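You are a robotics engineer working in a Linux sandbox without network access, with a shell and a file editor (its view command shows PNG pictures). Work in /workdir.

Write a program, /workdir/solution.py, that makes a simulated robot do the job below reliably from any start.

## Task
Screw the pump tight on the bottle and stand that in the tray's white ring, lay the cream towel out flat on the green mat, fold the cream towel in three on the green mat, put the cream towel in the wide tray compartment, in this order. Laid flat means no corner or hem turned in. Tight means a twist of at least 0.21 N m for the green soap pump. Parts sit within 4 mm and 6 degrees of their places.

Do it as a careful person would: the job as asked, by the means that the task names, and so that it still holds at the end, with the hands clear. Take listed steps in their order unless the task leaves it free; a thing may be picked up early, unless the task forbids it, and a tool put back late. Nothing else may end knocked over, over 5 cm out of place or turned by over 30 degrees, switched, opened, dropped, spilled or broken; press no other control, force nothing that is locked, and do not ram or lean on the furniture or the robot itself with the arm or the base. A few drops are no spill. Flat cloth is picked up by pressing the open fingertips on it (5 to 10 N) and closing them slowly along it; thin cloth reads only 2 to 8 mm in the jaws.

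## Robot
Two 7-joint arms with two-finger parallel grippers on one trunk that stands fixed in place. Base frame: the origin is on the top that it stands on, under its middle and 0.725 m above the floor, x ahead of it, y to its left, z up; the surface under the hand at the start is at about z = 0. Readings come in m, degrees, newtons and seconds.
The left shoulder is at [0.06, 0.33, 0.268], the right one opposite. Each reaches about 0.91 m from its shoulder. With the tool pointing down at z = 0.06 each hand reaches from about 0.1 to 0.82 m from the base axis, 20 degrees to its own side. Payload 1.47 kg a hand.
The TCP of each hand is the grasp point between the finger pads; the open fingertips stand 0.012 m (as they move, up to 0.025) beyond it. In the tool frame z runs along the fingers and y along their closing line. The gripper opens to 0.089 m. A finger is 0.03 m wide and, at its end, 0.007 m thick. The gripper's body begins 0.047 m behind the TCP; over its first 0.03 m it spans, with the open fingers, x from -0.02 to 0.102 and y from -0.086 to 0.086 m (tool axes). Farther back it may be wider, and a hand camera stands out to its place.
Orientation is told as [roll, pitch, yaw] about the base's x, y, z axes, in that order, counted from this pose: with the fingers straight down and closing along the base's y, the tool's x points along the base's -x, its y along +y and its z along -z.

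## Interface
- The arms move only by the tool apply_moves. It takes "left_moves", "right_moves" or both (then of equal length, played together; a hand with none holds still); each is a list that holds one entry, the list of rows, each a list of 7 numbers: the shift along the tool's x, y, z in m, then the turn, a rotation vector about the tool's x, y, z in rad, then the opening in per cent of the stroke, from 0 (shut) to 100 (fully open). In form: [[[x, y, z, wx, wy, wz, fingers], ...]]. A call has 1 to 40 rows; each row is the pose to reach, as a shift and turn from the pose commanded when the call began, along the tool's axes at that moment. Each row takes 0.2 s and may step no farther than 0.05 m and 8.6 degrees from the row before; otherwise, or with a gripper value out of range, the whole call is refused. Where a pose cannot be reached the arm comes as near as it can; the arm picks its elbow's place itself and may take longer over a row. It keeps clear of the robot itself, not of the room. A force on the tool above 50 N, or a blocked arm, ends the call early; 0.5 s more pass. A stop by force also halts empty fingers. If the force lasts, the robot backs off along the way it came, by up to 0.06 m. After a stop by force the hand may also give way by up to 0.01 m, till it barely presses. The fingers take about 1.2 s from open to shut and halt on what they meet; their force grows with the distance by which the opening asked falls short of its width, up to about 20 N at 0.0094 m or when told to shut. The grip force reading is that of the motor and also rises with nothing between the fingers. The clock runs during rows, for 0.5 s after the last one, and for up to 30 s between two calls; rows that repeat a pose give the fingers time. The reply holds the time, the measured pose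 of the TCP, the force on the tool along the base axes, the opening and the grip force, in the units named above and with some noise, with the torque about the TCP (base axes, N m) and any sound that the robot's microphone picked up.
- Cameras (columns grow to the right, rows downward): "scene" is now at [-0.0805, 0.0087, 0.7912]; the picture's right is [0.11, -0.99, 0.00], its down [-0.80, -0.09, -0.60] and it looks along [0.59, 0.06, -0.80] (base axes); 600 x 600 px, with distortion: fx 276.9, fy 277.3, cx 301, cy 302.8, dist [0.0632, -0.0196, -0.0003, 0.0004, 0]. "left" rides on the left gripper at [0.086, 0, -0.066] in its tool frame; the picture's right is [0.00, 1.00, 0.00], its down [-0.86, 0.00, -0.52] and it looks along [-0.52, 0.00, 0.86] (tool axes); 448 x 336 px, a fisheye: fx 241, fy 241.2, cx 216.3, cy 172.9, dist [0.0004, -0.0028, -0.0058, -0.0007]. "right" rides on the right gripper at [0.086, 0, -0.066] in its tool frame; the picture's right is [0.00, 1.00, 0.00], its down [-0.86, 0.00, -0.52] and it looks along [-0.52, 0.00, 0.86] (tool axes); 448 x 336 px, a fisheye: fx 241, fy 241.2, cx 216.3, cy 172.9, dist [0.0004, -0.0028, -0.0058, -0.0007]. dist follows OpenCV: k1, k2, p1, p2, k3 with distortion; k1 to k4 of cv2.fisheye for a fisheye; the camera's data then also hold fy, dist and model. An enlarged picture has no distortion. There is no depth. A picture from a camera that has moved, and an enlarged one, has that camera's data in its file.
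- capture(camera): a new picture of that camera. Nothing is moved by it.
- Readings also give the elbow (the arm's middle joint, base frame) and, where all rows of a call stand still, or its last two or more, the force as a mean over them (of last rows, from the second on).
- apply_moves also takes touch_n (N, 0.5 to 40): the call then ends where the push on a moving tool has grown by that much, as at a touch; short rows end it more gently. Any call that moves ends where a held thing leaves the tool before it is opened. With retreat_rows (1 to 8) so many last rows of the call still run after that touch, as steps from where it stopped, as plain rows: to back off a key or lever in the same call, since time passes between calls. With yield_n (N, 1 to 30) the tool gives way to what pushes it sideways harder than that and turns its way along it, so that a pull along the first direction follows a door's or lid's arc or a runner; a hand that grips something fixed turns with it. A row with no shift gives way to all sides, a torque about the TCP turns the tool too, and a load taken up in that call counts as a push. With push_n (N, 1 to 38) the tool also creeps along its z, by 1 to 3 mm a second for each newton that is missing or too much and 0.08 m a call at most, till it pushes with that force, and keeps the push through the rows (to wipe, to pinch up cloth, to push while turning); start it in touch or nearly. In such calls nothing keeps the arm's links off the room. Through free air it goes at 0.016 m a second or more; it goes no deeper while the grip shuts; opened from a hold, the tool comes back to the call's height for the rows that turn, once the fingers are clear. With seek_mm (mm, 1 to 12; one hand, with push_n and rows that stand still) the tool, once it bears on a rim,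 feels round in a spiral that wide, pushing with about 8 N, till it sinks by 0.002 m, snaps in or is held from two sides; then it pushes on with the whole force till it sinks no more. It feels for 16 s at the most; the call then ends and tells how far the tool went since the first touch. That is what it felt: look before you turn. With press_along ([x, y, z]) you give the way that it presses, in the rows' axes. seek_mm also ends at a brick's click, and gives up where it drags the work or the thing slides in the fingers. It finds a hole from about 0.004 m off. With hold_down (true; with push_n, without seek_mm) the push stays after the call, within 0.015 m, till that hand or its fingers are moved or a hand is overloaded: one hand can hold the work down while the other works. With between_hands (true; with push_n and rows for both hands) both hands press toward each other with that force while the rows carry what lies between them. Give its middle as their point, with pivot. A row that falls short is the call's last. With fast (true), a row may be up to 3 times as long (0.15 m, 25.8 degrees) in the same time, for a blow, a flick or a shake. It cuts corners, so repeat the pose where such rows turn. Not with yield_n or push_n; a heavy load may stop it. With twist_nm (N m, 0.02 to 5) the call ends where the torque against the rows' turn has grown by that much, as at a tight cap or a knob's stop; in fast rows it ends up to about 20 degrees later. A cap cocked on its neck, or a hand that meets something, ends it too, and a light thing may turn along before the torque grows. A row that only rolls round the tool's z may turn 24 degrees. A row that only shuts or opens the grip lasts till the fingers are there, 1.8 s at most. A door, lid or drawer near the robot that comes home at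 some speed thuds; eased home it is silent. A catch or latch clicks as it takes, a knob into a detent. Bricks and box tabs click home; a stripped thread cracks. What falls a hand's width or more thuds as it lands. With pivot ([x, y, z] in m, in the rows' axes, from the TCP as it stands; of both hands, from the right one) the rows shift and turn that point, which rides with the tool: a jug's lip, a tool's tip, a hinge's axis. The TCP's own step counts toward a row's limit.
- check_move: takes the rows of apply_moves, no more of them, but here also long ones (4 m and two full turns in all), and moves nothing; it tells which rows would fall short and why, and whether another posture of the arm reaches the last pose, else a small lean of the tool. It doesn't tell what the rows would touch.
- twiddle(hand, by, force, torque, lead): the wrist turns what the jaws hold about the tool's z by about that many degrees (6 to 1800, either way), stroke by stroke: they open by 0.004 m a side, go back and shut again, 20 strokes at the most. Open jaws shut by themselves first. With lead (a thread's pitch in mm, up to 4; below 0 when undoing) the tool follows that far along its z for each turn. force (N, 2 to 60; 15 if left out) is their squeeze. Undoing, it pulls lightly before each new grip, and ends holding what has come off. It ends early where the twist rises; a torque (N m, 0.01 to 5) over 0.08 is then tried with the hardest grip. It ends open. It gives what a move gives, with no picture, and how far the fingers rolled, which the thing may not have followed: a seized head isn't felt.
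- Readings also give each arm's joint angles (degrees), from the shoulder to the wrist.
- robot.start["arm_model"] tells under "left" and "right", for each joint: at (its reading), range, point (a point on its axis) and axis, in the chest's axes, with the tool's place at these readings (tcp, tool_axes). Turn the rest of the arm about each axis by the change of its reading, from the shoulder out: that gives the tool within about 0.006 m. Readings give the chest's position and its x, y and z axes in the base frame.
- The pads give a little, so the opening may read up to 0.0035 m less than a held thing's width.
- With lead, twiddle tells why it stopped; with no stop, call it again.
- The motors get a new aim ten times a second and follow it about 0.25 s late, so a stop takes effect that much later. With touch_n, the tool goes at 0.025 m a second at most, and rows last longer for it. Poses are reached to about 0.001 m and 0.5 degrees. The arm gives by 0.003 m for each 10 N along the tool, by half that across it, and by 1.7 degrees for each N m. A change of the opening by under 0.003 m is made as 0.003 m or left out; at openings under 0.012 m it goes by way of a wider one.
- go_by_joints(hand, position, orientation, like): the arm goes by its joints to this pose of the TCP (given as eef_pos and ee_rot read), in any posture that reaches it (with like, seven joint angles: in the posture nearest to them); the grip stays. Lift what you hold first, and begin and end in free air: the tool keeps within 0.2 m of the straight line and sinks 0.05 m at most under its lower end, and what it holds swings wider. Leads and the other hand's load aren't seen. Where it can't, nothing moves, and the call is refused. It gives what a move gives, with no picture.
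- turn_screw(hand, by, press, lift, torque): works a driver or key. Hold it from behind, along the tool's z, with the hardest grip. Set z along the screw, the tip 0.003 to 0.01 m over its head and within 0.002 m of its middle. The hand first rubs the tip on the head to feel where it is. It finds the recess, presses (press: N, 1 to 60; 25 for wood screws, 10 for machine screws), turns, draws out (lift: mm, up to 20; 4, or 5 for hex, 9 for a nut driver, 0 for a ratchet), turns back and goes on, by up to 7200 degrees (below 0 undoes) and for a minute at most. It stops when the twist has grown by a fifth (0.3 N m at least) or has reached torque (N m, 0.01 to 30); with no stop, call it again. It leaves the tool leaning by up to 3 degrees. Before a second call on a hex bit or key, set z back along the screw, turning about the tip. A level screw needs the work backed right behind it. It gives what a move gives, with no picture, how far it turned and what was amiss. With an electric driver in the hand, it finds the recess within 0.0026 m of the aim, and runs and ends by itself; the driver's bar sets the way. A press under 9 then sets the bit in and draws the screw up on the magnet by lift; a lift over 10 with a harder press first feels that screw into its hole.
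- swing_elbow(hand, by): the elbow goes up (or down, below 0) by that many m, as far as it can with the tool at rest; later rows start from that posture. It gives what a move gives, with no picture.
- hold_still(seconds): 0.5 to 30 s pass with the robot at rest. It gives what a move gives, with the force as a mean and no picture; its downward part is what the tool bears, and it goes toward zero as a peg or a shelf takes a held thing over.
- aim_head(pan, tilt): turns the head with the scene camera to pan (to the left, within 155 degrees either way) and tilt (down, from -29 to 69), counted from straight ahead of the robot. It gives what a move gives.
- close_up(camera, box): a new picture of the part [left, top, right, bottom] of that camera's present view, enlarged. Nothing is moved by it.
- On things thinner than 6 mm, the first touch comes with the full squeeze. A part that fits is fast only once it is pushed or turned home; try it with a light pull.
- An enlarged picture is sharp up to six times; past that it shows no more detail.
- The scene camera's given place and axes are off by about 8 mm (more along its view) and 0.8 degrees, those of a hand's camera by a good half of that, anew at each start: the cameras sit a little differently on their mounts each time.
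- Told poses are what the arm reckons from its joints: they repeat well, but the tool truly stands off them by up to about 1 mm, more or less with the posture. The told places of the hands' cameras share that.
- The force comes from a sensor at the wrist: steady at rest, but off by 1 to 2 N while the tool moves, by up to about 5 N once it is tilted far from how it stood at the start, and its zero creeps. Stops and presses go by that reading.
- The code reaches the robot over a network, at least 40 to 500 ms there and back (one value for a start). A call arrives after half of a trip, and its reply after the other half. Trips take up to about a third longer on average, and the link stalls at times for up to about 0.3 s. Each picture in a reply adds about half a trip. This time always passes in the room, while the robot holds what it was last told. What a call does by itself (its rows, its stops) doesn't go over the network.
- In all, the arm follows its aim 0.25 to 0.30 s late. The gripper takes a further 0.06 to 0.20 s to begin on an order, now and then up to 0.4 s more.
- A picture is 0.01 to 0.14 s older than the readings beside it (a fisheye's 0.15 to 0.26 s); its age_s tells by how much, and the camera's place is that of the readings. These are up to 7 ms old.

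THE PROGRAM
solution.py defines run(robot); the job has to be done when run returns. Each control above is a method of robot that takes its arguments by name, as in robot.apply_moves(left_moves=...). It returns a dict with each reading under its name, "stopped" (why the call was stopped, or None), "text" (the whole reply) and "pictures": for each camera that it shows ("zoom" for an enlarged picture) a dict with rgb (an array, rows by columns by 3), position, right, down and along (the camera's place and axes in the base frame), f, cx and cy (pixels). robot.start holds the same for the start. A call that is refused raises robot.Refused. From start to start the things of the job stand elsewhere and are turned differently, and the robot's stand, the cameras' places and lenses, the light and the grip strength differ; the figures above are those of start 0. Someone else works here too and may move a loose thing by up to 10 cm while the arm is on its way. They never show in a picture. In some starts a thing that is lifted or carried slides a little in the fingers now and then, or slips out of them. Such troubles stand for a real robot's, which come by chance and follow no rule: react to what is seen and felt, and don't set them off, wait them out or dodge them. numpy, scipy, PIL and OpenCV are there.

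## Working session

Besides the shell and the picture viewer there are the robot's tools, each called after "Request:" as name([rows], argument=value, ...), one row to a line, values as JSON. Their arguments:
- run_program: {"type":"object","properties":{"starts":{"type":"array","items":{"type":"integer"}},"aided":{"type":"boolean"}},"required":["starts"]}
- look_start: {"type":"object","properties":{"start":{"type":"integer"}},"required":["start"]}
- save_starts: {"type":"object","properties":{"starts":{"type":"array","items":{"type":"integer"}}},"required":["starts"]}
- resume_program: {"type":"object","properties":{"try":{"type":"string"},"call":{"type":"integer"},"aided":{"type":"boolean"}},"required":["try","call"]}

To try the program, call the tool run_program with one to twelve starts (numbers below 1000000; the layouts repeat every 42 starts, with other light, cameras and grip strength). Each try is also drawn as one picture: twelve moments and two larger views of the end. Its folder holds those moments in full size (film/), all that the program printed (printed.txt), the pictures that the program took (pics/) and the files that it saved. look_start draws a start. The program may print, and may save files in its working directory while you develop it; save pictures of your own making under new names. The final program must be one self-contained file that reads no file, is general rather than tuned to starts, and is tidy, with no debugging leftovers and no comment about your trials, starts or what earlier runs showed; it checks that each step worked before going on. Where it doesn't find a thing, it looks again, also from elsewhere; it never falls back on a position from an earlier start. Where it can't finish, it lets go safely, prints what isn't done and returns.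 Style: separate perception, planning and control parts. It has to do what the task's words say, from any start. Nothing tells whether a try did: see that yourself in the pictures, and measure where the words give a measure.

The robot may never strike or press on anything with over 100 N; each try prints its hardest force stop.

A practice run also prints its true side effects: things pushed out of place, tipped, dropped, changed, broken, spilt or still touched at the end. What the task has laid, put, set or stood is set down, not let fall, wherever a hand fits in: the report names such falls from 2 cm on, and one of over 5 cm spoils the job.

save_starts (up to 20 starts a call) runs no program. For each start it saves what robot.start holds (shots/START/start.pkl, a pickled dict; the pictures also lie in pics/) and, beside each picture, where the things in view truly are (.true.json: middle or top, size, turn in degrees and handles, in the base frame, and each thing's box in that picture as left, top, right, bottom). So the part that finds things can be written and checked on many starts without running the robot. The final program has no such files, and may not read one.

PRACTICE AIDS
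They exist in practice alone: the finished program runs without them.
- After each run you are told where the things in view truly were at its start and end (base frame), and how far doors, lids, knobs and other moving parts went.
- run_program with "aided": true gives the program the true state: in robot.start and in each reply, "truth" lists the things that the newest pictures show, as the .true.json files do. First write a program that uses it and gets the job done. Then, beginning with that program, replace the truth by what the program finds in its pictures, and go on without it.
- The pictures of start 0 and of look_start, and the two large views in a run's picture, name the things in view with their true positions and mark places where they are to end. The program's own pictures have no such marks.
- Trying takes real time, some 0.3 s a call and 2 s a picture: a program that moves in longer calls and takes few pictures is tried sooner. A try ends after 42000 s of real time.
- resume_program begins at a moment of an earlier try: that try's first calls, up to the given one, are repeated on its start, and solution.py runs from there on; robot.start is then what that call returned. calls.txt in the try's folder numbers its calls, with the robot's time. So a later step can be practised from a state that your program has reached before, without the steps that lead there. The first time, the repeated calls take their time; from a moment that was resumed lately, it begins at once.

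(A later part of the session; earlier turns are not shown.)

```bash
cd /workdir && cat src/37_cloth_plan.py
```

```text
# ---------------------------------------------------------------- planning: the towel

PINCH_HEIGHT = 0.02
FINGER_REACH = 0.025            # of the shut fingers beyond the TCP
HOVER_HEIGHT = 0.12
LAY_HEIGHT = 0.009              # of the fingertips when they let go
HANG_HEIGHT = 0.495
HEM_INSET = 0.014               # from a hem to the middle of the fingers that pinch it
SIDE_INSET = 0.02               # and from the hem's end
HEM_OPENING = 0.036
HEM_BITE = HEM_INSET + HEM_OPENING / 2          # the depth of the cloth that such a pinch gathers
DIAGONAL_SPAN = 0.41
THIRD = TOWEL_SIZE[0] / 3
LAYER = 0.006
DOUBLED_SIZE = np.array([0.48, 0.22])
FEET = [(0.0, 0.0, 0.052), (0.06, 0.33, 0.075), (0.06, -0.33, 0.075)]         # of the pole and the arms: x, y, radius


def compartment(tray):
    return Box(tray.world(*COMPARTMENT_IN_TRAY), tray.yaw + 90, COMPARTMENT_SIZE[::-1])


def gap_to_circles(points, circles):
    return np.min([np.linalg.norm(points[..., :2] - (x, y), axis=-1) - radius for x, y, radius in circles], axis=0)


class Sites:
    """Rates places for the towel: on the mat, give or take `overhang`, and clear of all that stands about."""

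    def __init__(self, room, overhang):
        self.mat, self.view = room.mat, room.clutter.view
        points = self.view.points
        standing = FEET + [thing[-1, [0, 1, 3]] + [0, 0, 0.015] for thing in room.things.values()]
        wishes = [(room.tray.distance(points), 0.025, 0.015), (room.clutter.field, 0.03, 0.012),
                  (gap_to_circles(points, standing), 0.03, 0.02), (points[..., 0], 0.06, 0.02)]
        self.crowding = sum((np.maximum(wish - gap, 0) / scale) ** 2 + np.maximum(-gap, 0) / 0.003 for gap, wish, scale in wishes)
        self.field = self.crowding + (np.maximum(room.mat.distance(points) + 0.012, 0) / overhang) ** 2

    def _costs(self, centres, yaw, size):
        shape = Box([0, 0], yaw, size)
        values = self.view.at(self.field, centres[:, None] + np.vstack([shape.grid(45, 2), shape.grid(2, 27), shape.grid(7, 5)]))
        return values.max(1) + 2 * values.mean(1) + np.sum((centres[:, :2] - [0.4, 0.0]) ** 2, axis=1) / 0.25 ** 2

    def cost(self, box):
        return float(self._costs(box.centre[None], box.yaw, box.size)[0])

    def crowded(self, middle, yaw, length):
        """How hemmed in a line is."""
        return float(self.view.at(self.crowding, Box(middle, yaw, [length, 0]).grid(15, 1)).max())

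    def best(self, size):
        """The better sites for a rectangle as (cost, box), the best first; they differ in their bearings."""
        found = []
        for quarter, slant in itertools.product((0, 90), (0, -6, 6, -15, 15, -30, 30, 45)):
            yaw, centre = 90 + wrap(self.mat.yaw + quarter + slant - 90, 180), self.mat.centre
            for reach in (0.4, 0.05):
                centres = Box(centre, self.mat.yaw, [reach, reach]).grid(17, 17)
                costs = self._costs(centres, yaw, size)
                centre = centres[costs.argmin()]
            found.append((costs.min() + abs(slant) / 60, Box(centre, yaw, size)))
        found.sort(key=lambda site: site[0])
        return [site for i, site in enumerate(found) if site[0] < found[0][0] + 6
                and all(abs(wrap(site[1].yaw - better.yaw, 180)) > 10 for _, better in found[:i])]


class Pinch:
    """A way of pinching the cloth at a point.

    `outlet` is the bearing in which the cloth leaves the fingers; they close across it, turned by `twist`."""

    def __init__(self, point, outlet, twist, opening, cost=0.0, lean=0.0, scoop=0.0):
        self.point, self.outlet, self.twist, self.opening, self.cost, self.lean = point, outlet, twist, opening, cost, lean
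        self.axes = turn(heading(outlet - 90), scoop) @ tool(outlet + twist, lean)

    def pose(self, height):
        tip = self.point + UP * (height - PINCH_HEIGHT + 0.015 * abs(np.sin(np.radians(self.lean))))
        return tip - self.axes[:, 2] * PINCH_HEIGHT, self.axes

    def held(self, tips, outlet, lean=(0.0, 0.0)):
        """The pose that has the fingertips at a place and the outlet turned to a bearing."""
        axes = tool(outlet + self.twist, *lean)
        return tips - axes[:, 2] * FINGER_REACH, axes


class Way:
    """A script that begins over a pinch and goes on from it."""

    def __init__(self, pinch, poses, cost=0.0):
        self.pinch, self.cost = pinch, pinch.cost + cost
        self.poses = [pinch.pose(HOVER_HEIGHT), pinch.pose(PINCH_HEIGHT)] + poses


def fingers_clear(room, point, yaw, opening):
    """Whether the open fingertips can land at a point without meeting the tray's walls, the robot or anything else."""
    spots = Box(point, yaw, [0.034, opening + 0.03]).grid(3, 7)
    walls = room.tray.distance(spots)
    inside = compartment(room.tray).distance(spots).max() < 0
    return (inside or walls.min() > 0.004) and gap_to_circles(spots, FEET).min() > 0.005 and room.clutter.distance(spots).min() > 0


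def pinches_among(room, places, outlet, opening, scoop=0.0):
    """Pinches at the cheapest of the places (cost, point, twist) that are clear, with the hand turned and leant variously."""
    places = sorted(((cost + 2 * count_near(room.misses, point, 0.008), point, twist) for cost, point, twist in places), key=lambda place: place[0])
    clear = [place for place in places if fingers_clear(room, place[1], outlet + place[2], opening)]
    return [Pinch(room.floor(point), outlet, twist + flip, opening, cost + abs(lean) / 20, lean, scoop)
            for cost, point, twist in clear[:2] for flip in (0, 180) for lean in (0, 25, -25)]


def corner_pinches(room, corner):
    """Wide pinches that gather a corner from both sides."""
    places = [(60 * more + abs(twist) / 30, corner.point + heading(corner.inward) * (0.025 + more), twist)
              for more in (0.0, 0.01, 0.025, 0.045, 0.075) for twist in (0, -20, 20, -45, 45, 90)]
    return pinches_among(room, places, corner.inward, 0.071)


def hem_pinches(room, hem, corner):
    """Pinches that raise a ridge along a hem, near one of its ends."""
    along = hem.along if corner is hem.corners[0] else -hem.along
    places = [(40 * more + 120 * deeper, corner.point + along * (SIDE_INSET + more) - hem.outward * (HEM_INSET + deeper), 90)
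              for more in (0.0, 0.02, 0.045) for deeper in (0.0, 0.01, 0.025)]
    return pinches_among(room, places, bearing(-hem.outward), HEM_OPENING)


def from_foot(hand, point):
    return point - [0.06, 0.33 * SIDE[hand], 0.07]


def strain(hand, point):
    """How hard a point is on an arm: too near its foot, too far away, or across the pole."""
    distance = np.linalg.norm(from_foot(hand, point))
    return max(0.22 - distance, 0) / 0.03 + max(distance - 0.68, 0) / 0.05 + (point[1] * SIDE[hand] < 0.05) * max(0.2 - point[0], 0) / 0.04


def leaning(hand, point, angle):
    """A lean (angle, bearing) that eases a point: outwards for reach, inwards near the arm's own foot."""
    offset, angle = from_foot(hand, point), min(angle, 25) if point[2] < 0.08 else angle
    if np.linalg.norm(offset[:2]) < 0.32 and np.linalg.norm(offset) < 0.45:
        return 0.9 * angle, bearing(-offset - [0.15, 0, 0])
    return (angle, bearing(offset)) if np.linalg.norm(offset) > 0.55 else (0, 0)


class Lay:
    """Holding the towel up by two points and drawing it down on a site.

    The site's first side points from the right hand to the left one; the hands go across it, `sense` times to its right.
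    `span` is the distance between the fingertips, and `bite` the depth of the cloth that is gathered in them."""

    def __init__(self, points, over, site, sense, spans, bite):
        self.points, self.site, self.span, self.onward = points, site, spans[1], -site.across * sense
        self.first_yaw = 90 + wrap(bearing(points["left"] - points["right"]) - 90)
        self.swivel = 90 + wrap(site.yaw - 90) - self.first_yaw
        depth, onward = site.size[1], self.onward
        hang, end = depth - bite, site.centre + onward * (depth / 2 - bite + 0.003)
        self.start = site.centre - onward * (depth / 2 + 0.033)
        self.frames = [(over + (self.start - over) * t + UP * (hang + 0.075 - 0.03 * t), self.swivel * t, spans[0])
                       for t in np.linspace(0, 1, 2 + int(abs(self.swivel) // 45))]
        self.frames += [(middle, self.swivel, self.span) for middle in (
            self.start + onward * 0.07 + UP * (hang - 0.03), end + onward * 0.004 + UP * 0.035, end + UP * LAY_HEIGHT)]

    def track(self, hand):
        """The hand's places, with the angle that the towel has turned by then."""
        return [(middle + heading(self.first_yaw + swivel) * span / 2 * SIDE[hand], swivel) for middle, swivel, span in self.frames]

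    def cost(self, sites):
        """How awkward it is likely to be; infinite where the hands would cross."""
        slants = np.abs([self.first_yaw - 90, self.first_yaw + self.swivel - 90])
        if slants.max() > 112:
            return np.inf
        strains = [strain(hand, point) for hand in HANDS for point in (self.points[hand], self.track(hand)[-4][0], self.track(hand)[-1][0])]
        return (0.5 * np.sum((slants / 90) ** 2) + abs(self.swivel) / 150 + 0.6 * sum(strains)
                + 0.1 * sites.crowded(self.start, self.site.yaw, self.span))

    def ways(self, hand, pinches, slacks=(0,)):
        track = self.track(hand)
        return [Way(pinch, [pinch.pose(0.07)] + [pinch.held(p, pinch.outlet + swivel + slack, leaning(hand, p, lean)) for p, swivel in track],
                    abs(slack) / 40 + lean / 125) for pinch in pinches for slack in slacks for lean in (0, 25, 50)]


class Trail:
    """Lifting the towel by one point and drawing it down again, so that its lowest corner lies out on the site."""

    def __init__(self, site, hand):
        self.site, self.hand, self.aside = site, hand, site.along * SIDE[hand]
        self.start, self.outlet = site.centre - self.aside * 0.07, bearing(-self.aside)
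        self.points = [self.start + self.aside * run + UP * height
                       for run, height in ((0.0, HANG_HEIGHT), (0.08, 0.415), (0.29, 0.195), (0.29, 0.035))]

    def ways(self, pinches):
        return [Way(pinch, [pinch.pose(0.2)] + [pinch.held(p, self.outlet + slack, leaning(self.hand, p, lean)) for p in self.points],
                    abs(slack) / 120 + lean / 250)
                for pinch in pinches for slack in (0, -60, 60, -120, 120) for lean in (0, 25, 50)]

    def is_whole(self, tail):
        """Whether the tail came down as early as it does when the towel hangs from a corner."""
        return (tail - self.start) @ self.aside < 0.11

    def lays(self, tail):
        """Laying the towel down doubled, with its tail in the other hand."""
        return [Lay({self.hand: self.points[2], OTHER[self.hand]: tail}, self.site.centre, self.site, sense, (0.34, DIAGONAL_SPAN), 0.02)
                for sense in (1, -1)]


def trails(room, sites, corner):
    """Choices (cost, trail, hand, ways) for trailing the towel from a corner; the hand must not hide the tail from the head."""
    pinches = corner_pinches(room, corner)
    for (cost, site), half_turn, hand in itertools.product(sites.best(DOUBLED_SIZE), (0, 180), HANDS):
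        trail = Trail(site.facing(site.yaw + half_turn), hand)
        cost += min(lay.cost(sites) for lay in trail.lays(trail.start)) + strain(hand, corner.point) + 8 * max(-trail.aside[0] - 0.2, 0)
        yield cost, trail, hand, lambda trail=trail: trail.ways(pinches)


def hem_lays(room, sites, places, hem):
    """Choices (cost, (lay, hem, face), ways of a hand) for laying the towel out on one of the places (cost, box) by a hem.

    The face that is up stays up (1) or, from two clean corners, may come to lie below (-1)."""
    square = {corner: corner.clean and corner.angle > 70 for corner in hem.corners}
    pinches = {c: hem_pinches(room, hem, c) if square[c] else corner_pinches(room, c) for c in hem.corners}
    if not all(pinches.values()):
        return
    held = [pinches[corner][0].point for corner in hem.corners]
    over = at_height(np.mean(held, 0) - hem.outward * 0.35 * hem.depth, 0.0)
    span = min(hem.length - 2 * SIDE_INSET, np.linalg.norm(held[0] - held[1]))
    faces = (1, -1) if all(square.values()) else (1,)
    for (cost, site), half_turn, sense, face in itertools.product(places, (0, 180), (1, -1), faces):
        corners = dict(zip(HANDS, hem.corners[::-sense * face]))
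        lay = Lay({hand: corners[hand].point for hand in HANDS}, over, site.facing(site.yaw + half_turn + 90 * (not hem.long)),
                  sense, (span - 0.005, span + 0.005), HEM_BITE)
        yield (hem.fault + cost + lay.cost(sites) + 3 * (face < 0), (lay, hem, face),
               lambda hand, lay=lay, at=corners: lay.ways(hand, pinches[at[hand]], (0,) if square[at[hand]] else (0, -30, 30)))


def diagonal_lays(room, sites, trail, held, pose, tail):
    """Choices for laying the trailed towel down doubled, with its tail in the second hand."""
    hand, other = trail.hand, OTHER[trail.hand]
    pinches = {hand: [Pinch(at_height(pose[0], 0.0), trail.outlet, held.twist, held.opening)], other: corner_pinches(room, tail)}

    def ways(lay, h):
        found = lay.ways(h, pinches[h], (0, -30, 30, -70, 70))
        for way in found if h == hand else []:
            way.poses[:3] = [pose] * 3
        return found
    return [(lay.cost(sites), lay, lambda h, lay=lay: ways(lay, h)) for lay in trail.lays(tail.point)]


def fold_ways(pinches, crease, out, tip_over, below):
    """Turning the flap that lies towards `out` over a crease, onto cloth that is `below` thick."""
    ways = []
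    for pinch in pinches:
        reach, poses = 2 * (pinch.point - crease) @ out - 0.012 - pinch.opening / 2, []
        for angle in (25, 60, 90, 120, 155, 180):
            share, rise = (1 - np.cos(np.radians(angle))) / 2, np.sin(np.radians(angle)) * 0.36 * reach
            axes = turn(np.cross(out, UP), tip_over * angle / 180) @ pinch.axes
            tips = pinch.point - out * reach * share + UP * (rise + 0.004 + angle / 180 * (below + 0.004 + tip_over / 7000))
            poses.append((tips - axes[:, 2] * FINGER_REACH, axes))
        away = poses[-1][0] - axes[:, 2] * 0.04
        ways.append(Way(pinch, poses + [(away, axes), (away + UP * 0.06, axes)]))
    return ways


def folds(room, box, tips, flap, below):
    """Choices for turning a flap over with both hands, from the end that the box faces; `tips` are the cloth's corners."""
    crease = box.world(box.size[0] / 2 - flap, 0)
    hem = Hem(tips[3], tips[0], False)
    pinches = {corner: hem_pinches(room, hem, corner) for corner in hem.corners}
    for sense, (rank, tip_over) in itertools.product((1, -1), enumerate((45, 0))):
        corners = dict(zip(HANDS, hem.corners[::-sense]))
        if hem.along[1] * sense > -0.4:
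            yield (3.0 * rank - hem.along[1] * sense, box,
                   lambda hand, at=corners, tip_over=tip_over: fold_ways(pinches[at[hand]], crease, box.along, tip_over, below))


def stow_ways(room, packet):
    """Taking the folded towel by one end, carrying it to the tray and drawing it down into the compartment."""
    (least, twist, opening, scoop), place, ways = VAR["stow"], compartment(room.tray), []
    for end, sense in itertools.product((1, -1), (1, -1)):
        places = [(40 * abs(aside) + 100 * deeper, packet.world(end * (packet.size[0] / 2 - least - deeper), aside), twist)
                  for aside in (0.0, -0.02, 0.02) for deeper in (0.0, 0.015, 0.03, 0.05)]
        for pinch in pinches_among(room, places, bearing(-end * packet.along), opening, scoop):
            ahead, aside = packet.local(pinch.point) * end
            onward, drop = place.along * sense, packet.size[0] / 2 + ahead
            last = place.centre + onward * (ahead - 0.02) + place.across * sense * aside + UP * (TRAY_FLOOR + FINGER_REACH + LAY_HEIGHT + 0.006)
            first = at_height(last - onward * (drop + 0.005), TRAY_FLOOR + drop + 0.035)
            passing = [gap_to_circles(np.linspace(packet.centre, first, 12), thing[:, [0, 1, 3]]).min() for thing in room.things.values()]
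            height = drop + (0.18 if min(passing, default=1.0) < 0.11 else 0.09)
            points = [at_height(first + onward * 0.03, height), first, first + onward * 0.06 - UP * 0.05,
                      last - onward * 0.035 + UP * 0.018, last, last + UP * 0.1]
            for tilt in (0, 25, -25, 45):
                axes = tool(bearing(-onward) + pinch.twist, tilt, bearing(-onward))
                ways.append(Way(pinch, [pinch.pose(0.05), (at_height(packet.centre, height), pinch.axes)] + [(p, axes) for p in points],
                                abs(tilt - 10) / 50))
    return ways


class Chooser:
    """Rehearses the more promising of some choices and takes the best; after setbacks it varies its choice."""

    def __init__(self, planner):
        self.planner, self.doubt, self.chance = planner, 0.0, np.random.default_rng(0)

    def _best(self, choices, rehearse, most=10):
        found = []
        costed = [(choice[0] + self.doubt * self.chance.normal(), choice[1:]) for choice in choices if np.isfinite(choice[0])]
        for cost, choice in sorted(costed, key=lambda pair: pair[0])[:most]:
            if len(found) == 3 or any(merit - paid > 11.0 - cost for merit, paid, _ in found):
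                break
            merit, result = rehearse(*choice)
            found += [(merit, cost, result)] if result else []
        return max(found, key=lambda option: option[0] - option[1])[2] if found else None

    def _costs(self, ways):
        return np.array([way.cost for way in ways]) + 0.3 * self.doubt * self.chance.normal(size=len(ways))

    def one(self, choices, now):
        """For choices (cost, subject, hand, ways): the best subject, hand, plans and ways; or None."""
        def rehearse(subject, hand, make_ways):
            ways = make_ways()
            plans = ways and self.planner.one(hand, [way.poses for way in ways], now, self._costs(ways))
            plan = plans and self.planner.reachable(hand, plans, now)
            return (plan.merit + 5.5, (subject, hand, plans, ways)) if plan else (0.0, None)
        return self._best(choices, rehearse)

    def two(self, choices, now, from_here=()):
        """For choices (cost, subject, ways of a hand): the best subject, plans and pinches, in the order of moving; or None."""
        def rehearse(subject, ways_of):
            ways = {hand: ways_of(hand) for hand in HANDS}
            plans = all(ways.values()) and self.planner.both({h: [way.poses for way in ways[h]] for h in HANDS}, now,
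                                                             {h: self._costs(ways[h]) for h in HANDS}, from_here)
            for order in (HANDS, HANDS[::-1]) if plans else ():
                places, moving = dict(now), [hand for hand in order if hand not in from_here]
                for hand in moving:
                    if not self.planner.route(hand, plans[hand].joints[0], places):
                        break
                    places[hand] = plans[hand].joints[0]
                else:
                    return plans["left"].merit, (subject, plans, {h: ways[h][plans[h].index].pinch for h in moving})
            return 0.0, None
        return self._best(choices, rehearse)
```

```bash
cd /workdir && cat src/60_towel.py src/62_laundry.py
```

```text
# ---------------------------------------------------------------- the job: the towel

class Cloth:
    """The hands' skills with the towel."""

    def __init__(self, rig, eyes):
        self.rig, self.eyes, self.room, self.chooser = rig, eyes, rig.planner.room, Chooser(rig.planner)
        self.seen, rig.tolerance = None, 0.012
        self.room.clutter = Clutter(self.room.mat, self.room.tray, eyes.overviews)

    def look(self, around, height):
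        """The towel's outline, seen with the arms out of the way."""
        self.rig.rest_both()
        self.seen = self.eyes.find_towel(around, height)
        self.room.clutter.update(self.seen)
        return self.seen

    def still_there(self):
        if self.seen.has_moved(self.eyes.towel(self.seen.around, self.seen.height)):
            raise Mishap("the towel has moved")

    def pinch(self, pinches, push=8):
        """Sets the fingertips of these hands on the cloth, then shuts them slowly along it."""
        rig = self.rig
        if not rig.follow({hand: [pinch.pose(0.055)] for hand, pinch in pinches.items()}, step=0.03,
                          grips={hand: percent(pinch.opening) for hand, pinch in pinches.items()}):
            raise Mishap("the hands don't get down to the towel")
        for hand, pinch in pinches.items():
            rig.move(hand, pinch.pose(0.008), step=0.004, touch_n=3)
        for hand in pinches:
            for _ in range(3):
                grips = np.linspace(percent(rig.gap(hand)), 0, 2 + int(rig.gap(hand) / 0.016))
                if rig.set_fingers([hand], *[grips[0]] * 3, *grips, push_n=push, press_along=(rig.pose(hand)[1].T @ -UP).tolist()):
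                    break
        rig.follow({hand: [(rig.pose(hand)[0] + UP * 0.008, rig.pose(hand)[1])] for hand in pinches})
        missed = [pinch.point for hand, pinch in pinches.items() if not rig.holds(hand)]
        self.room.misses = self.room.misses + missed if missed else []
        if missed:
            raise Mishap("the fingers closed on nothing")

    def let_go(self, hands):
        rig = self.rig
        rig.set_fingers(hands, 50)
        rig.follow({hand: [(rig.pose(hand)[0] + UP * 0.08, rig.pose(hand)[1])] for hand in hands}, step=0.025)

    def carry(self, scripts, **options):
        """Moves hands that must get through and keep their hold on the cloth."""
        if not self.rig.follow(scripts, **options) or not all(map(self.rig.holds, scripts)):
            raise Mishap(self.rig.stopped() or "the towel was lost or a pose was out of reach")

    def take(self, plans, pinches):
        """Brings the hands over their places, one after the other, and pinches."""
        for hand in pinches:
            self.rig.begin(hand, [plans[hand]], check=False)
        if len(pinches) > 1:
            if not self.rig.in_reach({hand: plans[hand].poses[1:] for hand in HANDS}):
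                for hand in HANDS:
                    self.rig.planner.bar(hand, plans[hand].joints[0])
                raise Mishap("the arms would be in each other's way")
            self.still_there()
        self.pinch(pinches)

    def stretch(self, limit):
        """Draws the hands apart until the cloth is taut; gives the distance between the fingertips."""
        rig = self.rig
        between = rig.tips("left") - rig.tips("right")
        more = unit(between) * (limit - np.linalg.norm(between)) / 2
        rig.follow({hand: [(rig.pose(hand)[0] + more * SIDE[hand], rig.pose(hand)[1])] for hand in HANDS}, step=0.004, touch_n=3)
        return float(np.linalg.norm(rig.tips("left") - rig.tips("right")))

    def lay(self, lay, plans, widest):
        """Lifts the towel with both hands, draws it taut and lays it down."""
        self.carry({hand: plans[hand].poses[2:-3] for hand in HANDS}, step=0.035, smooth=True)
        wider = lay.site.along * (self.stretch(widest) - 0.002 - lay.span) / 2
        poses = {hand: [(position + wider * SIDE[hand], axes) for position, axes in plans[hand].poses[-3:]] for hand in HANDS}
        self.carry({hand: poses[hand][:2] for hand in HANDS}, step=0.02, smooth=True)
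        self.carry({hand: poses[hand][2:] for hand in HANDS}, step=0.01)
        self.let_go(HANDS)

    def homes(self):
        """The best sites (cost, box) for the flat towel, rated also by how well the arms can fold it there."""
        rated = []
        for cost, site in Sites(self.room, 0.025).best(TOWEL_SIZE)[:4]:
            ends = [folds(self.room, box, [Corner(point, 0.0) for point in box.corners()], THIRD, LAYER)
                    for box in (site, site.facing(site.yaw + 180))]
            chosen = [self.chooser.two(choices, dict.fromkeys(HANDS, REST_POSTURE)) for choices in ends]
            rated.append((1.5 * cost - 0.6 * min(found[1]["left"].merit if found else -10.0 for found in chosen), site))
        least = min(cost for cost, _ in rated)
        return [(cost - least, site) for cost, site in rated if cost < least + 4]

    def lay_by_hem(self, sites, places, hems):
        """Lays the towel out by one of the hems; gives the lay, that hem and the face that is up, or None if the arms can't."""
        chosen = self.chooser.two([choice for hem in hems for choice in hem_lays(self.room, sites, places, hem)], self.rig.joints())
        if not chosen:
            return None
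        (lay, hem, face), plans, pinches = chosen
        self.take(plans, pinches)
        self.lay(lay, plans, hem.length - 2 * SIDE_INSET + 0.02)
        return lay, hem, face

    def lay_by_diagonal(self, sites, corner):
        """Trails the towel from a corner, takes the corner that trails last, and lays it doubled; gives that corner, or None."""
        rig = self.rig
        found = self.chooser.one(trails(self.room, sites, corner), rig.joints())
        if not found:
            return None
        trail, hand, plans, ways = found
        plan = rig.begin(hand, plans)
        held, tail, chosen = ways[plan.index].pinch, corner, None
        self.still_there()
        self.pinch({hand: held})
        self.carry({hand: plan.poses[2:4]}, step=0.035, smooth=True, rest=3)
        self.carry({hand: plan.poses[4:6]}, step=0.02, smooth=True)
        trailed = self.eyes.towel(trail.site.centre)
        if len(trailed.points):
            tail = trailed.far_end(at_height(rig.pose(hand)[0], 0.0), -trail.aside)
            if trail.is_whole(tail.point):
                chosen = self.chooser.two(diagonal_lays(self.room, sites, trail, held, rig.pose(hand), tail), rig.joints(), [hand])
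        if chosen:
            self.take(*chosen[1:])
            self.lay(*chosen[:2], DIAGONAL_SPAN)
        else:
            top, axes = plan.poses[3]
            self.carry({hand: [(top, axes), (at_height(top, 0.33), axes), plan.poses[6]]}, step=0.03, smooth=True)
            self.let_go([hand])
            self.chooser.doubt += 0.5
        return tail

    def fold(self, boxes, flap, below):
        """Turns a flap over from the end that one of the boxes faces, and gives that box; None if the arms can't."""
        chosen = self.chooser.two([choice for box in boxes for choice in folds(self.room, box, self.seen.tips(box), flap, below)],
                                  self.rig.joints())
        if not chosen:
            return None
        box, plans, pinches = chosen
        self.take(plans, pinches)
        self.carry({hand: plans[hand].poses[2:-2] for hand in HANDS}, step=0.015, step_angle=5)
        self.rig.set_fingers(HANDS, 25)
        self.rig.follow({hand: plans[hand].poses[-2:] for hand in HANDS}, step=0.012)
        return box

    def stow(self, packet):
        """Carries the folded towel into the compartment; False if no arm can."""
        ways = stow_ways(self.room, packet)
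        found = self.chooser.one([(0.0, packet, hand, lambda: ways) for hand in HANDS], self.rig.joints())
        if not found:
            return False
        hand = found[1]
        plan = self.rig.begin(hand, found[2])
        self.still_there()
        self.pinch({hand: ways[plan.index].pinch}, 10)
        self.carry({hand: plan.poses[2:4]}, step=0.02, smooth=True)
        self.carry({hand: plan.poses[4:6]}, step=0.025, step_angle=6, smooth=True, rest=3)
        self.carry({hand: plan.poses[6:-1]}, step=0.012)
        self.rig.set_fingers([hand], 55)
        self.rig.move(hand, plan.poses[-1], step=0.02)
        return True

    def free_hands(self):
        """Lowers the towel onto the mat if it is held, and lets go."""
        rig = self.rig
        self.chooser.doubt += 0.7
        holding = {hand: rig.pose(hand) for hand in HANDS if rig.holds(hand)}
        middle = np.mean([pose[0] for pose in holding.values()], 0) if holding else np.zeros(3)
        if middle[2] > 0.2:
            home = at_height(Sites(self.room, 0.05).best(DOUBLED_SIZE)[0][1].centre - middle, 0.0)
            rig.follow({hand: [(position + home, axes)] for hand, (position, axes) in holding.items()}, step=0.025, smooth=True)
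        if middle[2] > 0.07:
            rig.follow({hand: [(at_height(rig.pose(hand)[0], 0.06), rig.pose(hand)[1])] for hand in holding}, step=0.025)
        low = [hand for hand in HANDS if rig.pose(hand)[0][2] < 0.3 or hand in holding]
        if low:
            self.let_go(low)


VAR = {"stow": (0.012, 90, 0.07, 8)}


class Laundry:
    """Lays the towel out, folds it in three and stows it; each step begins with a look at what the last one left."""

    def __init__(self, cloth):
        self.cloth, self.room = cloth, cloth.room
        self.folds, self.lays, self.stalls, self.best_share = 0, 0, 0, 0.0
        self.open_end = self.tail = None
        self.tried = []         # the outward bearings of the hems that have been held since the towel last opened further
        self.carried, self.homes = False, cloth.homes()

    def run(self):
        for _ in range(24):
            try:
                if self.step():
                    return
            except Mishap as mishap:
                print("trying the towel again:", mishap)
                self.cloth.free_hands()
        raise Failure("the towel could not be laid flat, folded and stowed")

    def step(self):
        """Does what is next; True once the folded towel is seen to lie in the compartment."""
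        room = self.room
        seen = self.cloth.look((compartment(room.tray) if self.carried else room.mat).centre,
                               LAYER * (0.7 + 0.6 * self.folds) + TRAY_FLOOR * self.carried)
        box = self.folded_box(seen)
        if self.folds == 2:
            if self.carried and compartment(room.tray).distance(seen.points).max() < 0.012:
                return True
            self.cloth.eyes.follow_tray()
            self.carried = True
            if not self.cloth.stow(box):
                raise Failure("the folded towel can't be carried to the tray")
            return False
        self.carried = False
        if self.folds == 1:
            folded = self.cloth.fold([box], box.size[0] - THIRD, 2 * LAYER)
        else:
            folded = self.lies_flat(seen) and self.cloth.fold([box, box.facing(box.yaw + 180)], THIRD, LAYER)
        if folded:
            self.folds, self.open_end = self.folds + 1, folded.yaw + 180
        else:
            self.folds = 0
            self.spread(seen)
        return False

    def folded_box(self, seen):
        """The rectangle that the towel fills; folds that don't show as they should no longer count."""
        box = seen.rectangle()
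        filled = seen.share * TOWEL_SIZE.prod() / box.size.prod() > 0.88
        if self.folds == 2 and not (filled and np.all(np.abs(box.size - [0.265, 0.143]) < [0.025, 0.025])):
            self.folds, self.open_end = 1, self.open_end + 180
        if self.folds == 1:
            facing = box.facing(self.open_end)
            if filled and np.all(np.abs(facing.size - [0.283, 0.262]) < [0.028, 0.025]):
                return facing
            self.folds = 0
        return box

    def lies_flat(self, seen):
        box, sites = seen.rectangle(), Sites(self.room, 0.025)
        full = Box(box.centre, box.yaw, TOWEL_SIZE)
        return (seen.share > 0.95 and seen.shortfall(full) < min(0.012 + 0.001 * self.lays, 0.018)
                and sites.cost(full) < min(sites.cost(home) for _, home in self.homes) + 8 + 2 * self.lays)

    def spread(self, seen):
        """Does the one thing that is likeliest to bring the towel nearer to lying flat."""
        cloth, loose = self.cloth, Sites(self.room, 0.05)
        if seen.share > min(self.best_share + 0.03, 0.93):
            self.stalls, self.tried = 0, self.tried[-1:]
        else:
            self.stalls += 1
        self.best_share = max(self.best_share, seen.share)
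        hems = seen.hems() if self.stalls < (2 if seen.share < 0.8 else 4) and seen.share > 0.4 else []
        for hem in hems:
            hem.fault += 5 * sum(abs(wrap(bearing(hem.outward) - tried)) < 40 for tried in self.tried)
        elsewhere = [(cost + (5 if seen.share > DOUBLED_SHARE else 1), site) for cost, site in loose.best(TOWEL_SIZE)
                     if all(abs(wrap(site.yaw - home.yaw, 180)) > 10 for _, home in self.homes)]
        laid = cloth.lay_by_hem(loose, self.homes + elsewhere, sorted(hems, key=lambda hem: hem.fault)[:3])
        if laid:
            lay, hem, face = laid
            self.tried = [bearing(lay.onward) + face * (tried - bearing(hem.outward)) for tried in self.tried] + [bearing(lay.onward)]
            self.lays += seen.share > 0.9
            return
        self.stalls, self.best_share, self.tried = 0, 0.0, []
        tail = self.tail and seen.share < 0.5 and not self.room.misses and seen.nearest(self.tail.point, 0.02)
        for corner in ([tail] if tail else []) + seen.best_corners(self.room.misses)[:4]:
            self.tail = cloth.lay_by_diagonal(loose, corner)
            if self.tail:
                return
        raise Failure("the towel is out of reach")
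```

```bash
cd /workdir && cat src/35_plan.py src/40_rig.py
```

```text
# ---------------------------------------------------------------- planning: motions

class Room:
    """Where the arms may go: low over the known work area only, and clear of the things in it."""

    SAFE_HEIGHT = 0.36
    LOW_HEIGHT = 0.05

    def __init__(self):
        self.mat = self.tray = self.clutter = None
        self.things, self.misses = {}, []

    def floor(self, point):
        """The point on the tray's floor or on the table that lies under a point."""
        return at_height(point, TRAY_FLOOR if self.tray.distance(point) < 0 else 0.0)

    def gap(self, balls, ignore=()):
        centres, radii = balls[:, 4:], BALL_RADII[4:]
        x, y, z = centres[..., 0], centres[..., 1], centres[..., 2] - radii
        within = np.minimum(0.62 - np.abs(y) - radii, 0.95 - x - radii)
        low = np.minimum(np.minimum(0.43 - x - radii, x - radii + 0.17), z - self.LOW_HEIGHT)
        if self.mat is not None:
            off = self.mat.distance(centres)
            low = np.maximum(low, np.maximum(0.06 - off, np.minimum(0.11 - off - radii, z - self.LOW_HEIGHT)))
        if self.tray is not None:
            near = 0.33 - self.tray.distance(centres) - radii
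            low = np.maximum(low, near)
            if abs(self.tray.centre[1]) > 0.25:
                within = np.where(y * self.tray.centre[1] > 0, np.maximum(within, near), within)
        gaps = [within.min(1), np.maximum(low, z - self.SAFE_HEIGHT).min(1)]
        if self.tray is not None:
            gaps.append(np.maximum(self.tray.distance(centres) - radii, z - 0.015)[:, :-2].min(1))
        if self.clutter is not None:
            gaps.append(np.maximum(self.clutter.distance(centres) - radii, z - 0.04).min(1))
        for name, thing in self.things.items():
            if name not in ignore:
                gaps.append(ball_gaps(centres, radii, thing[:, :3], thing[:, 3]))
        return np.min(gaps, axis=0)


class Plan:
    """One chosen way through a script: its number, its poses and the joints along them; `stops` ties these together."""

    def __init__(self, index, poses, joints, merit, counts):
        self.index, self.poses, self.joints, self.merit = index, poses, joints, merit
        self.stops = np.cumsum([0] + counts)


class Planner:
    """Chooses among scripts (lists of tool poses) by rehearsing them on the model of the arms."""

    def __init__(self, start, room):
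        self.arms = {hand: Arm(start, hand) for hand in HANDS}
        self.room, self.refused = room, {hand: np.zeros((0, 7)) for hand in HANDS}

    def bar(self, hand, posture):
        """Notes a posture that the robot would not go to or go on from, so that plans avoid it."""
        self.refused[hand] = np.vstack([self.refused[hand], posture])

    @staticmethod
    def _counts(*script_sets):
        return [max(steps_between(s[i], s[i + 1], 0.07, 16.0) for scripts in script_sets for s in scripts)
                for i in range(len(script_sets[0][0]) - 1)]

    def _rehearse(self, hand, scripts, counts, now, from_here, costs, ignore, other):
        """Feasible runs of the scripts, best first: script numbers, joints, balls and merits."""
        arm = self.arms[hand]
        paths = [s[:1] + [pose for a, b, n in zip(s, s[1:], counts) for pose in interpolate(a, b, n)] for s in scripts]
        positions = np.array([[pose[0] for pose in path] for path in paths])
        axes = np.array([[pose[1] for pose in path] for path in paths])
        if from_here:
            q, owner = np.tile(now, (len(scripts), 1)), np.arange(len(scripts))
        else:
            q, owner = arm.postures(positions[:, 0], axes[:, 0])
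        other_balls = None if other is None else self.arms[OTHER[hand]].balls(other[None])[0]
        joints, balls = np.zeros((len(q), 0, 7)), np.zeros((len(q), 0, len(BALL_RADII), 3))
        ease = np.tile([1.0, 1.0], (len(q), 1))
        for k in range(positions.shape[1]):
            if not len(q):
                break
            q, miss = arm.solve(q, positions[owner, k], axes[owner, k], 4 if k else 8)
            b = arm.balls(q)
            gap = np.minimum(arm.clearance(b), self.room.gap(b, ignore))
            if other_balls is not None:
                gap = np.minimum(gap, ball_gaps(b, BALL_RADII, other_balls, KEPT_RADII))
            if k or not from_here:
                ease = np.minimum(ease, np.stack([gap, arm.room_in_joints(q)], 1))
            keep = (miss < 0.004) & (ease[:, 0] > 0) & (ease[:, 1] > 0.01)
            joints, balls = np.concatenate([joints, q[:, None]], 1)[keep], np.concatenate([balls, b[:, None]], 1)[keep]
            q, owner, ease = q[keep], owner[keep], ease[keep]
        if not len(q):
            return owner, joints, balls, np.zeros(0)
        merit = (40 * np.minimum(ease[:, 0], 0.035) + 3 * np.minimum(ease[:, 1], 0.35) + 25 * np.minimum(ease[:, 1] - 0.1, 0)
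                 + 4 * np.minimum(balls[:, :, FIRST_ELBOW_BALL, 2].min(1), 0.52)
                 - 0.12 * np.linalg.norm(joints[:, 0] - now, axis=1) - np.asarray(costs)[owner])
        merit -= 4 * np.sum(np.abs(joints[:, :1, :6] - self.refused[hand][:, :6]).max(-1) < 0.4, axis=1)
        order = np.argsort(-merit)
        return owner[order], joints[order], balls[order], merit[order]

    def one(self, hand, scripts, now, costs=None, from_here=False, ignore=()):
        """Plans for one hand, best first, while the other arm stays where it is."""
        costs = np.zeros(len(scripts)) if costs is None else costs
        counts = self._counts(scripts)
        owner, joints, _, merit = self._rehearse(hand, scripts, counts, now[hand], from_here, costs, ignore, now[OTHER[hand]])
        return [Plan(int(i), scripts[i], q, m, counts) for i, q, m in zip(owner, joints, merit)]

    def both(self, scripts, now, costs=None, from_here=(), ignore=()):
        """The best pair of plans for both hands moving together, or None."""
        counts = self._counts(*scripts.values())
        runs = {}
        for hand in HANDS:
            cost = np.zeros(len(scripts[hand])) if costs is None else costs[hand]
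            run = self._rehearse(hand, scripts[hand], counts, now[hand], hand in from_here, cost, ignore, None)
            if not len(run[0]):
                return None
            spread = np.argsort([np.sum(run[0][:i] == script) for i, script in enumerate(run[0])], kind="stable")
            runs[hand] = [part[spread[:36]] for part in run]
        left, right = runs["left"], runs["right"]
        first = FIRST_ELBOW_BALL
        outer = slice(first, None)
        gaps = np.array([ball_gaps(b[None, :, outer], BALL_RADII[outer], right[2][:, :, outer], BALL_RADII[outer]).min(1)
                         for b in left[2]])
        for hand, shape in (("left", (-1, 1)), ("right", (1, -1))):
            base = runs[OTHER[hand]][2][0, 0, :first]
            gaps = np.minimum(gaps, ball_gaps(runs[hand][2], BALL_RADII, base, KEPT_RADII[:first]).min(1).reshape(shape))
        merit = np.where(gaps > 0.008, left[3][:, None] + right[3][None, :] + 60 * np.minimum(gaps, 0.04), -np.inf)
        best = np.unravel_index(np.argmax(merit), merit.shape)
        if not np.isfinite(merit[best]):
            return None
        return {hand: Plan(int(runs[hand][0][i]), scripts[hand][runs[hand][0][i]], runs[hand][1][i], merit[best], counts)
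                for hand, i in zip(HANDS, best)}

    def swing_gap(self, hand, start, goal, other, ignore=()):
        """Smallest gap on the way when all joints go evenly from one posture to another."""
        arm = self.arms[hand]
        balls = arm.balls(np.linspace(start, goal, 24)[1:-1])
        other_balls = self.arms[OTHER[hand]].balls(other[None])[0]
        return min(arm.clearance(balls).min(), self.room.gap(balls, ignore).min(),
                   ball_gaps(balls, BALL_RADII, other_balls, BALL_RADII).min())

    def route(self, hand, goal, now, ignore=(), detour=False):
        """Postures that lead to the goal posture: straight if that is clear, else by a higher way, else none."""
        arm, start, other = self.arms[hand], now[hand], now[OTHER[hand]]
        if not detour and self.swing_gap(hand, start, goal, other, ignore) > 0.012:
            return [goal]
        ends = np.array([start, goal])
        tcp, axes = arm.forward(ends)[:2]
        raised, _ = arm.solve(ends, np.column_stack([tcp[:, :2], np.maximum(tcp[:, 2] + 0.05, 0.36)]), axes, 12)
        raised = np.where(arm.room_in_joints(raised)[:, None] > 0, raised, ends)
        rests = [np.r_[READY_POSTURE[:6], roll] for roll in (0.0, np.clip(start[6], -2, 2), np.clip(goal[6], -2, 2))]
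        routes = [] if detour else [[], [raised[0]], [raised[1]], [raised[0], raised[1]]]
        routes += [[rest] for rest in rests] + [[raised[0], rest, raised[1]] for rest in rests]
        gaps = np.array([min(self.swing_gap(hand, a, b, other, ignore) for a, b in zip([start] + stops, stops + [goal]))
                         for stops in routes])
        best = np.argmax(np.minimum(gaps, 0.015) - 0.001 * np.array([len(stops) for stops in routes]))
        return routes[best] + [goal] if gaps[best] > min(0.0, self.swing_gap(hand, start, start, other, ignore)) - 0.003 else []

    def legs(self, hand, start, goal):
        """Postures on the even way from one to another, so many that the tool goes fairly straight between them."""
        for count in range(1, 6):
            way = self.arms[hand].forward(np.linspace(start, goal, 8 * count + 1))[0]
            parts = [way[8 * k:8 * k + 9] for k in range(count)]
            if all(np.linalg.norm(part - np.linspace(part[0], part[-1], 9), axis=1).max() < 0.16
                   and part[:, 2].min() > part[[0, -1], 2].min() - 0.035 for part in parts):
                break
        return np.linspace(start, goal, count + 1)[1:]

    def reachable(self, hand, plans, now):
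        """The best of the plans to whose beginning there is a route, or None."""
        return next((plan for plan in plans[:1] + plans[1:24:4] if self.route(hand, plan.joints[0], now)), None)


# ---------------------------------------------------------------- control

def percent(opening):
    return float(np.clip(100 * opening / STROKE, 0, 100))


def tip_reach(opening):
    """How far the fingertips stand beyond the TCP."""
    return float(np.interp(opening, [0, 0.03, 0.058, 0.08, 0.089], [0.025, 0.0245, 0.0215, 0.0160, 0.012]))


class Rig:
    """The robot, commanded in the base frame."""

    def __init__(self, robot, planner):
        self.robot, self.planner = robot, planner
        self.reply, self.tolerance = robot.start, 0.0
        self.grip = {hand: 100.0 if self.gap(hand) > 0.02 else 0.0 for hand in HANDS}

    def pose(self, hand):
        return np.array(self.reply[hand + "_eef_pos"]), axes_from_reading(self.reply[hand + "_ee_rot"])

    def tips(self, hand):
        position, axes = self.pose(hand)
        return position + axes[:, 2] * tip_reach(self.gap(hand))

    def gap(self, hand):
        return self.reply[hand + "_finger_gap"]

    def holds(self, hand):
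        return self.grip[hand] == 0 and self.gap(hand) > 0.0015

    def force(self, hand):
        return np.array(self.reply[hand + "_force"])

    def torque(self, hand):
        return np.array(self.reply[hand + "_wrist_torque"])

    def joints(self):
        return {hand: np.radians(self.reply[hand + "_joint angles"]) for hand in HANDS}

    def stopped(self):
        return self.reply["stopped"] or ""

    def lost_hold(self):
        return "left the tool" in self.stopped()

    def falls_short(self, text):
        """Whether a reply tells of rows that are out of reach by more than the tolerance."""
        misses = [float(m) + float(degrees) / 500 for m, degrees in re.findall(r"short by ([\d.]+) m and ([\d.]+) degrees", text)]
        return ("out of reach" in text or "fall short" in text) and max(misses, default=1.0) >= self.tolerance

    def aim_head(self, pan, tilt):
        self.reply = self.robot.aim_head(pan=pan, tilt=tilt)

    def wait(self, seconds):
        self.reply = self.robot.hold_still(seconds=seconds)

    def send(self, rows, **options):
        """Plays rows that are given in the tool frames; False if the call ended early."""
        self.reply = self.robot.apply_moves(**{hand + "_moves": [r] for hand, r in rows.items()}, **options)
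        for hand, r in rows.items():
            self.grip[hand] = r[-1][6]
        return not (self.stopped() or self.falls_short(self.reply["text"]))

    def _rows(self, hand, poses, grip):
        (origin, axes), rows, last = self.pose(hand), [], np.zeros(3)
        for position, target in poses:
            spin = Rotation.from_matrix(axes.T @ target).as_rotvec()
            if np.linalg.norm(spin - last) > np.pi:
                spin -= 2 * np.pi * unit(spin)
            rows.append([*map(float, axes.T @ (position - origin)), *map(float, spin), grip])
            last = spin
        return rows

    def follow(self, scripts, step=0.04, step_angle=7.5, grips=None, rest=0, smooth=False, **options):
        """Takes each hand through its list of poses, together; False if they didn't get through."""
        ways = {hand: [self.pose(hand)] + list(poses) for hand, poses in scripts.items()}
        counts = [max(steps_between(way[i], way[i + 1], step, step_angle) for way in ways.values())
                  for i in range(len(next(iter(scripts.values()))))]
        tracks = {hand: [pose for a, b, n in zip(way, way[1:], counts) for pose in interpolate(a, b, n)] + way[-1:] * rest
                  for hand, way in ways.items()}
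        if smooth:
            tracks = {hand: smoothed(ways[hand][0], track) for hand, track in tracks.items()}
        grips = {**self.grip, **(grips or {})}
        first, holding, alarms = 0, list(filter(self.holds, scripts)), 0
        while first < max(map(len, tracks.values())):
            part = {hand: track[first:first + 40] for hand, track in tracks.items()}
            if self.send({hand: self._rows(hand, poses, grips[hand]) for hand, poses in part.items()}, **options):
                first += 40
            elif self.lost_hold() and all(map(self.holds, holding)) and alarms < 3:
                off = sum(np.linalg.norm([p - self.pose(hand)[0] for p, _ in poses], axis=1) for hand, poses in part.items())
                first, alarms = first + int(off.argmin()), alarms + 1
            else:
                return False
        return True

    def move(self, hand, *poses, grip=None, **options):
        return self.follow({hand: poses}, grips=None if grip is None else {hand: grip}, **options)

    def carry(self, hand, *poses, **options):
        """Moves a hand that must get through, and must keep what it holds."""
        if not self.move(hand, *poses, **options):
            raise Mishap(self.stopped() or "a pose was out of reach")

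    def shift(self, hand, offset, **options):
        position, axes = self.pose(hand)
        return self.move(hand, (position + offset, axes), **options)

    def set_fingers(self, hands, *grips, **options):
        """Opens or shuts through the given openings (per cent) with the tools at rest."""
        return self.send({hand: [[0.0] * 6 + [float(g)] for g in grips] for hand in hands}, **options)

    def in_reach(self, scripts):
        """Whether the robot itself expects to get through these poses."""
        rows = {hand + "_moves": [self._rows(hand, poses, self.grip[hand])] for hand, poses in scripts.items()}
        try:
            return not self.falls_short(self.robot.check_move(**rows)["text"])
        except self.robot.Refused:
            return True

    def _swing(self, hand, posture):
        for q in self.planner.legs(hand, self.joints()[hand], posture):
            tcp, axes = self.planner.arms[hand].forward(q[None])[:2]
            try:
                self.reply = self.robot.go_by_joints(hand=hand, position=tcp[0].tolist(), like=np.degrees(q).tolist(),
                                                     orientation=reading_from_axes(axes[0]).tolist())
            except self.robot.Refused:
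                return False
            if self.stopped():
                raise Mishap(self.stopped())
        return True

    def swing_to(self, hand, posture, ignore=()):
        """Goes by the joints to a posture, in free air."""
        if np.abs(posture - self.joints()[hand]).max() < 0.02:
            return True
        for detour in (False, True):
            route = self.planner.route(hand, posture, self.joints(), ignore, detour)
            if not route or all(self._swing(hand, q) for q in route):
                return bool(route)
        self.planner.bar(hand, posture)
        return False

    def begin(self, hand, plans, ignore=(), check=True):
        """Brings the hand to the first pose of the best plan that it can go through with, and gives that plan."""
        for plan in plans[:1] + plans[1:24:4]:
            if self.swing_to(hand, plan.joints[0], ignore):
                if not check or len(plan.poses) == 1 or self.in_reach({hand: plan.poses[1:]}):
                    return plan
        raise Mishap(f"the {hand} arm finds no way")

    def rest(self, hand):
        return self.swing_to(hand, REST_POSTURE)

    def rest_both(self):
        """Takes both arms out of the head's view; arms that are in each other's way are first drawn up and apart."""
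        for _ in range(4):
            if all([self.rest(hand) for hand in HANDS + HANDS[:1]][1:]):
                return
            for hand in HANDS:
                position, axes = self.pose(hand)
                if np.abs(self.joints()[hand] - REST_POSTURE).max() > 0.1:
                    raised = at_height(position, max(position[2], 0.25))
                    self.move(hand, (raised, axes))
                    self.move(hand, ((raised + [0.4, 0.25 * SIDE[hand], 0.35]) / 2, axes))
        raise Failure("the arms can't be taken out of the way")

    def settle(self, hand):
        """Lets the hand stand for as long as its camera lags."""
        self.set_fingers([hand], self.grip[hand])

    def set_down(self, hand, lowest=0.02):
        """Lowers what a hand holds until it meets something, lets go and lifts the hand."""
        if self.holds(hand):
            position, axes = self.pose(hand)
            self.move(hand, (at_height(position, lowest), axes), step=0.003, touch_n=2.5)
        self.set_fingers([hand], 50, 100)
        position, axes = self.pose(hand)
        if position[2] < 0.2:
            back = position - axes[:, 2] * 0.06
            self.move(hand, (back, axes), (at_height(back, max(back[2], 0.22)), axes), step=0.03)
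```

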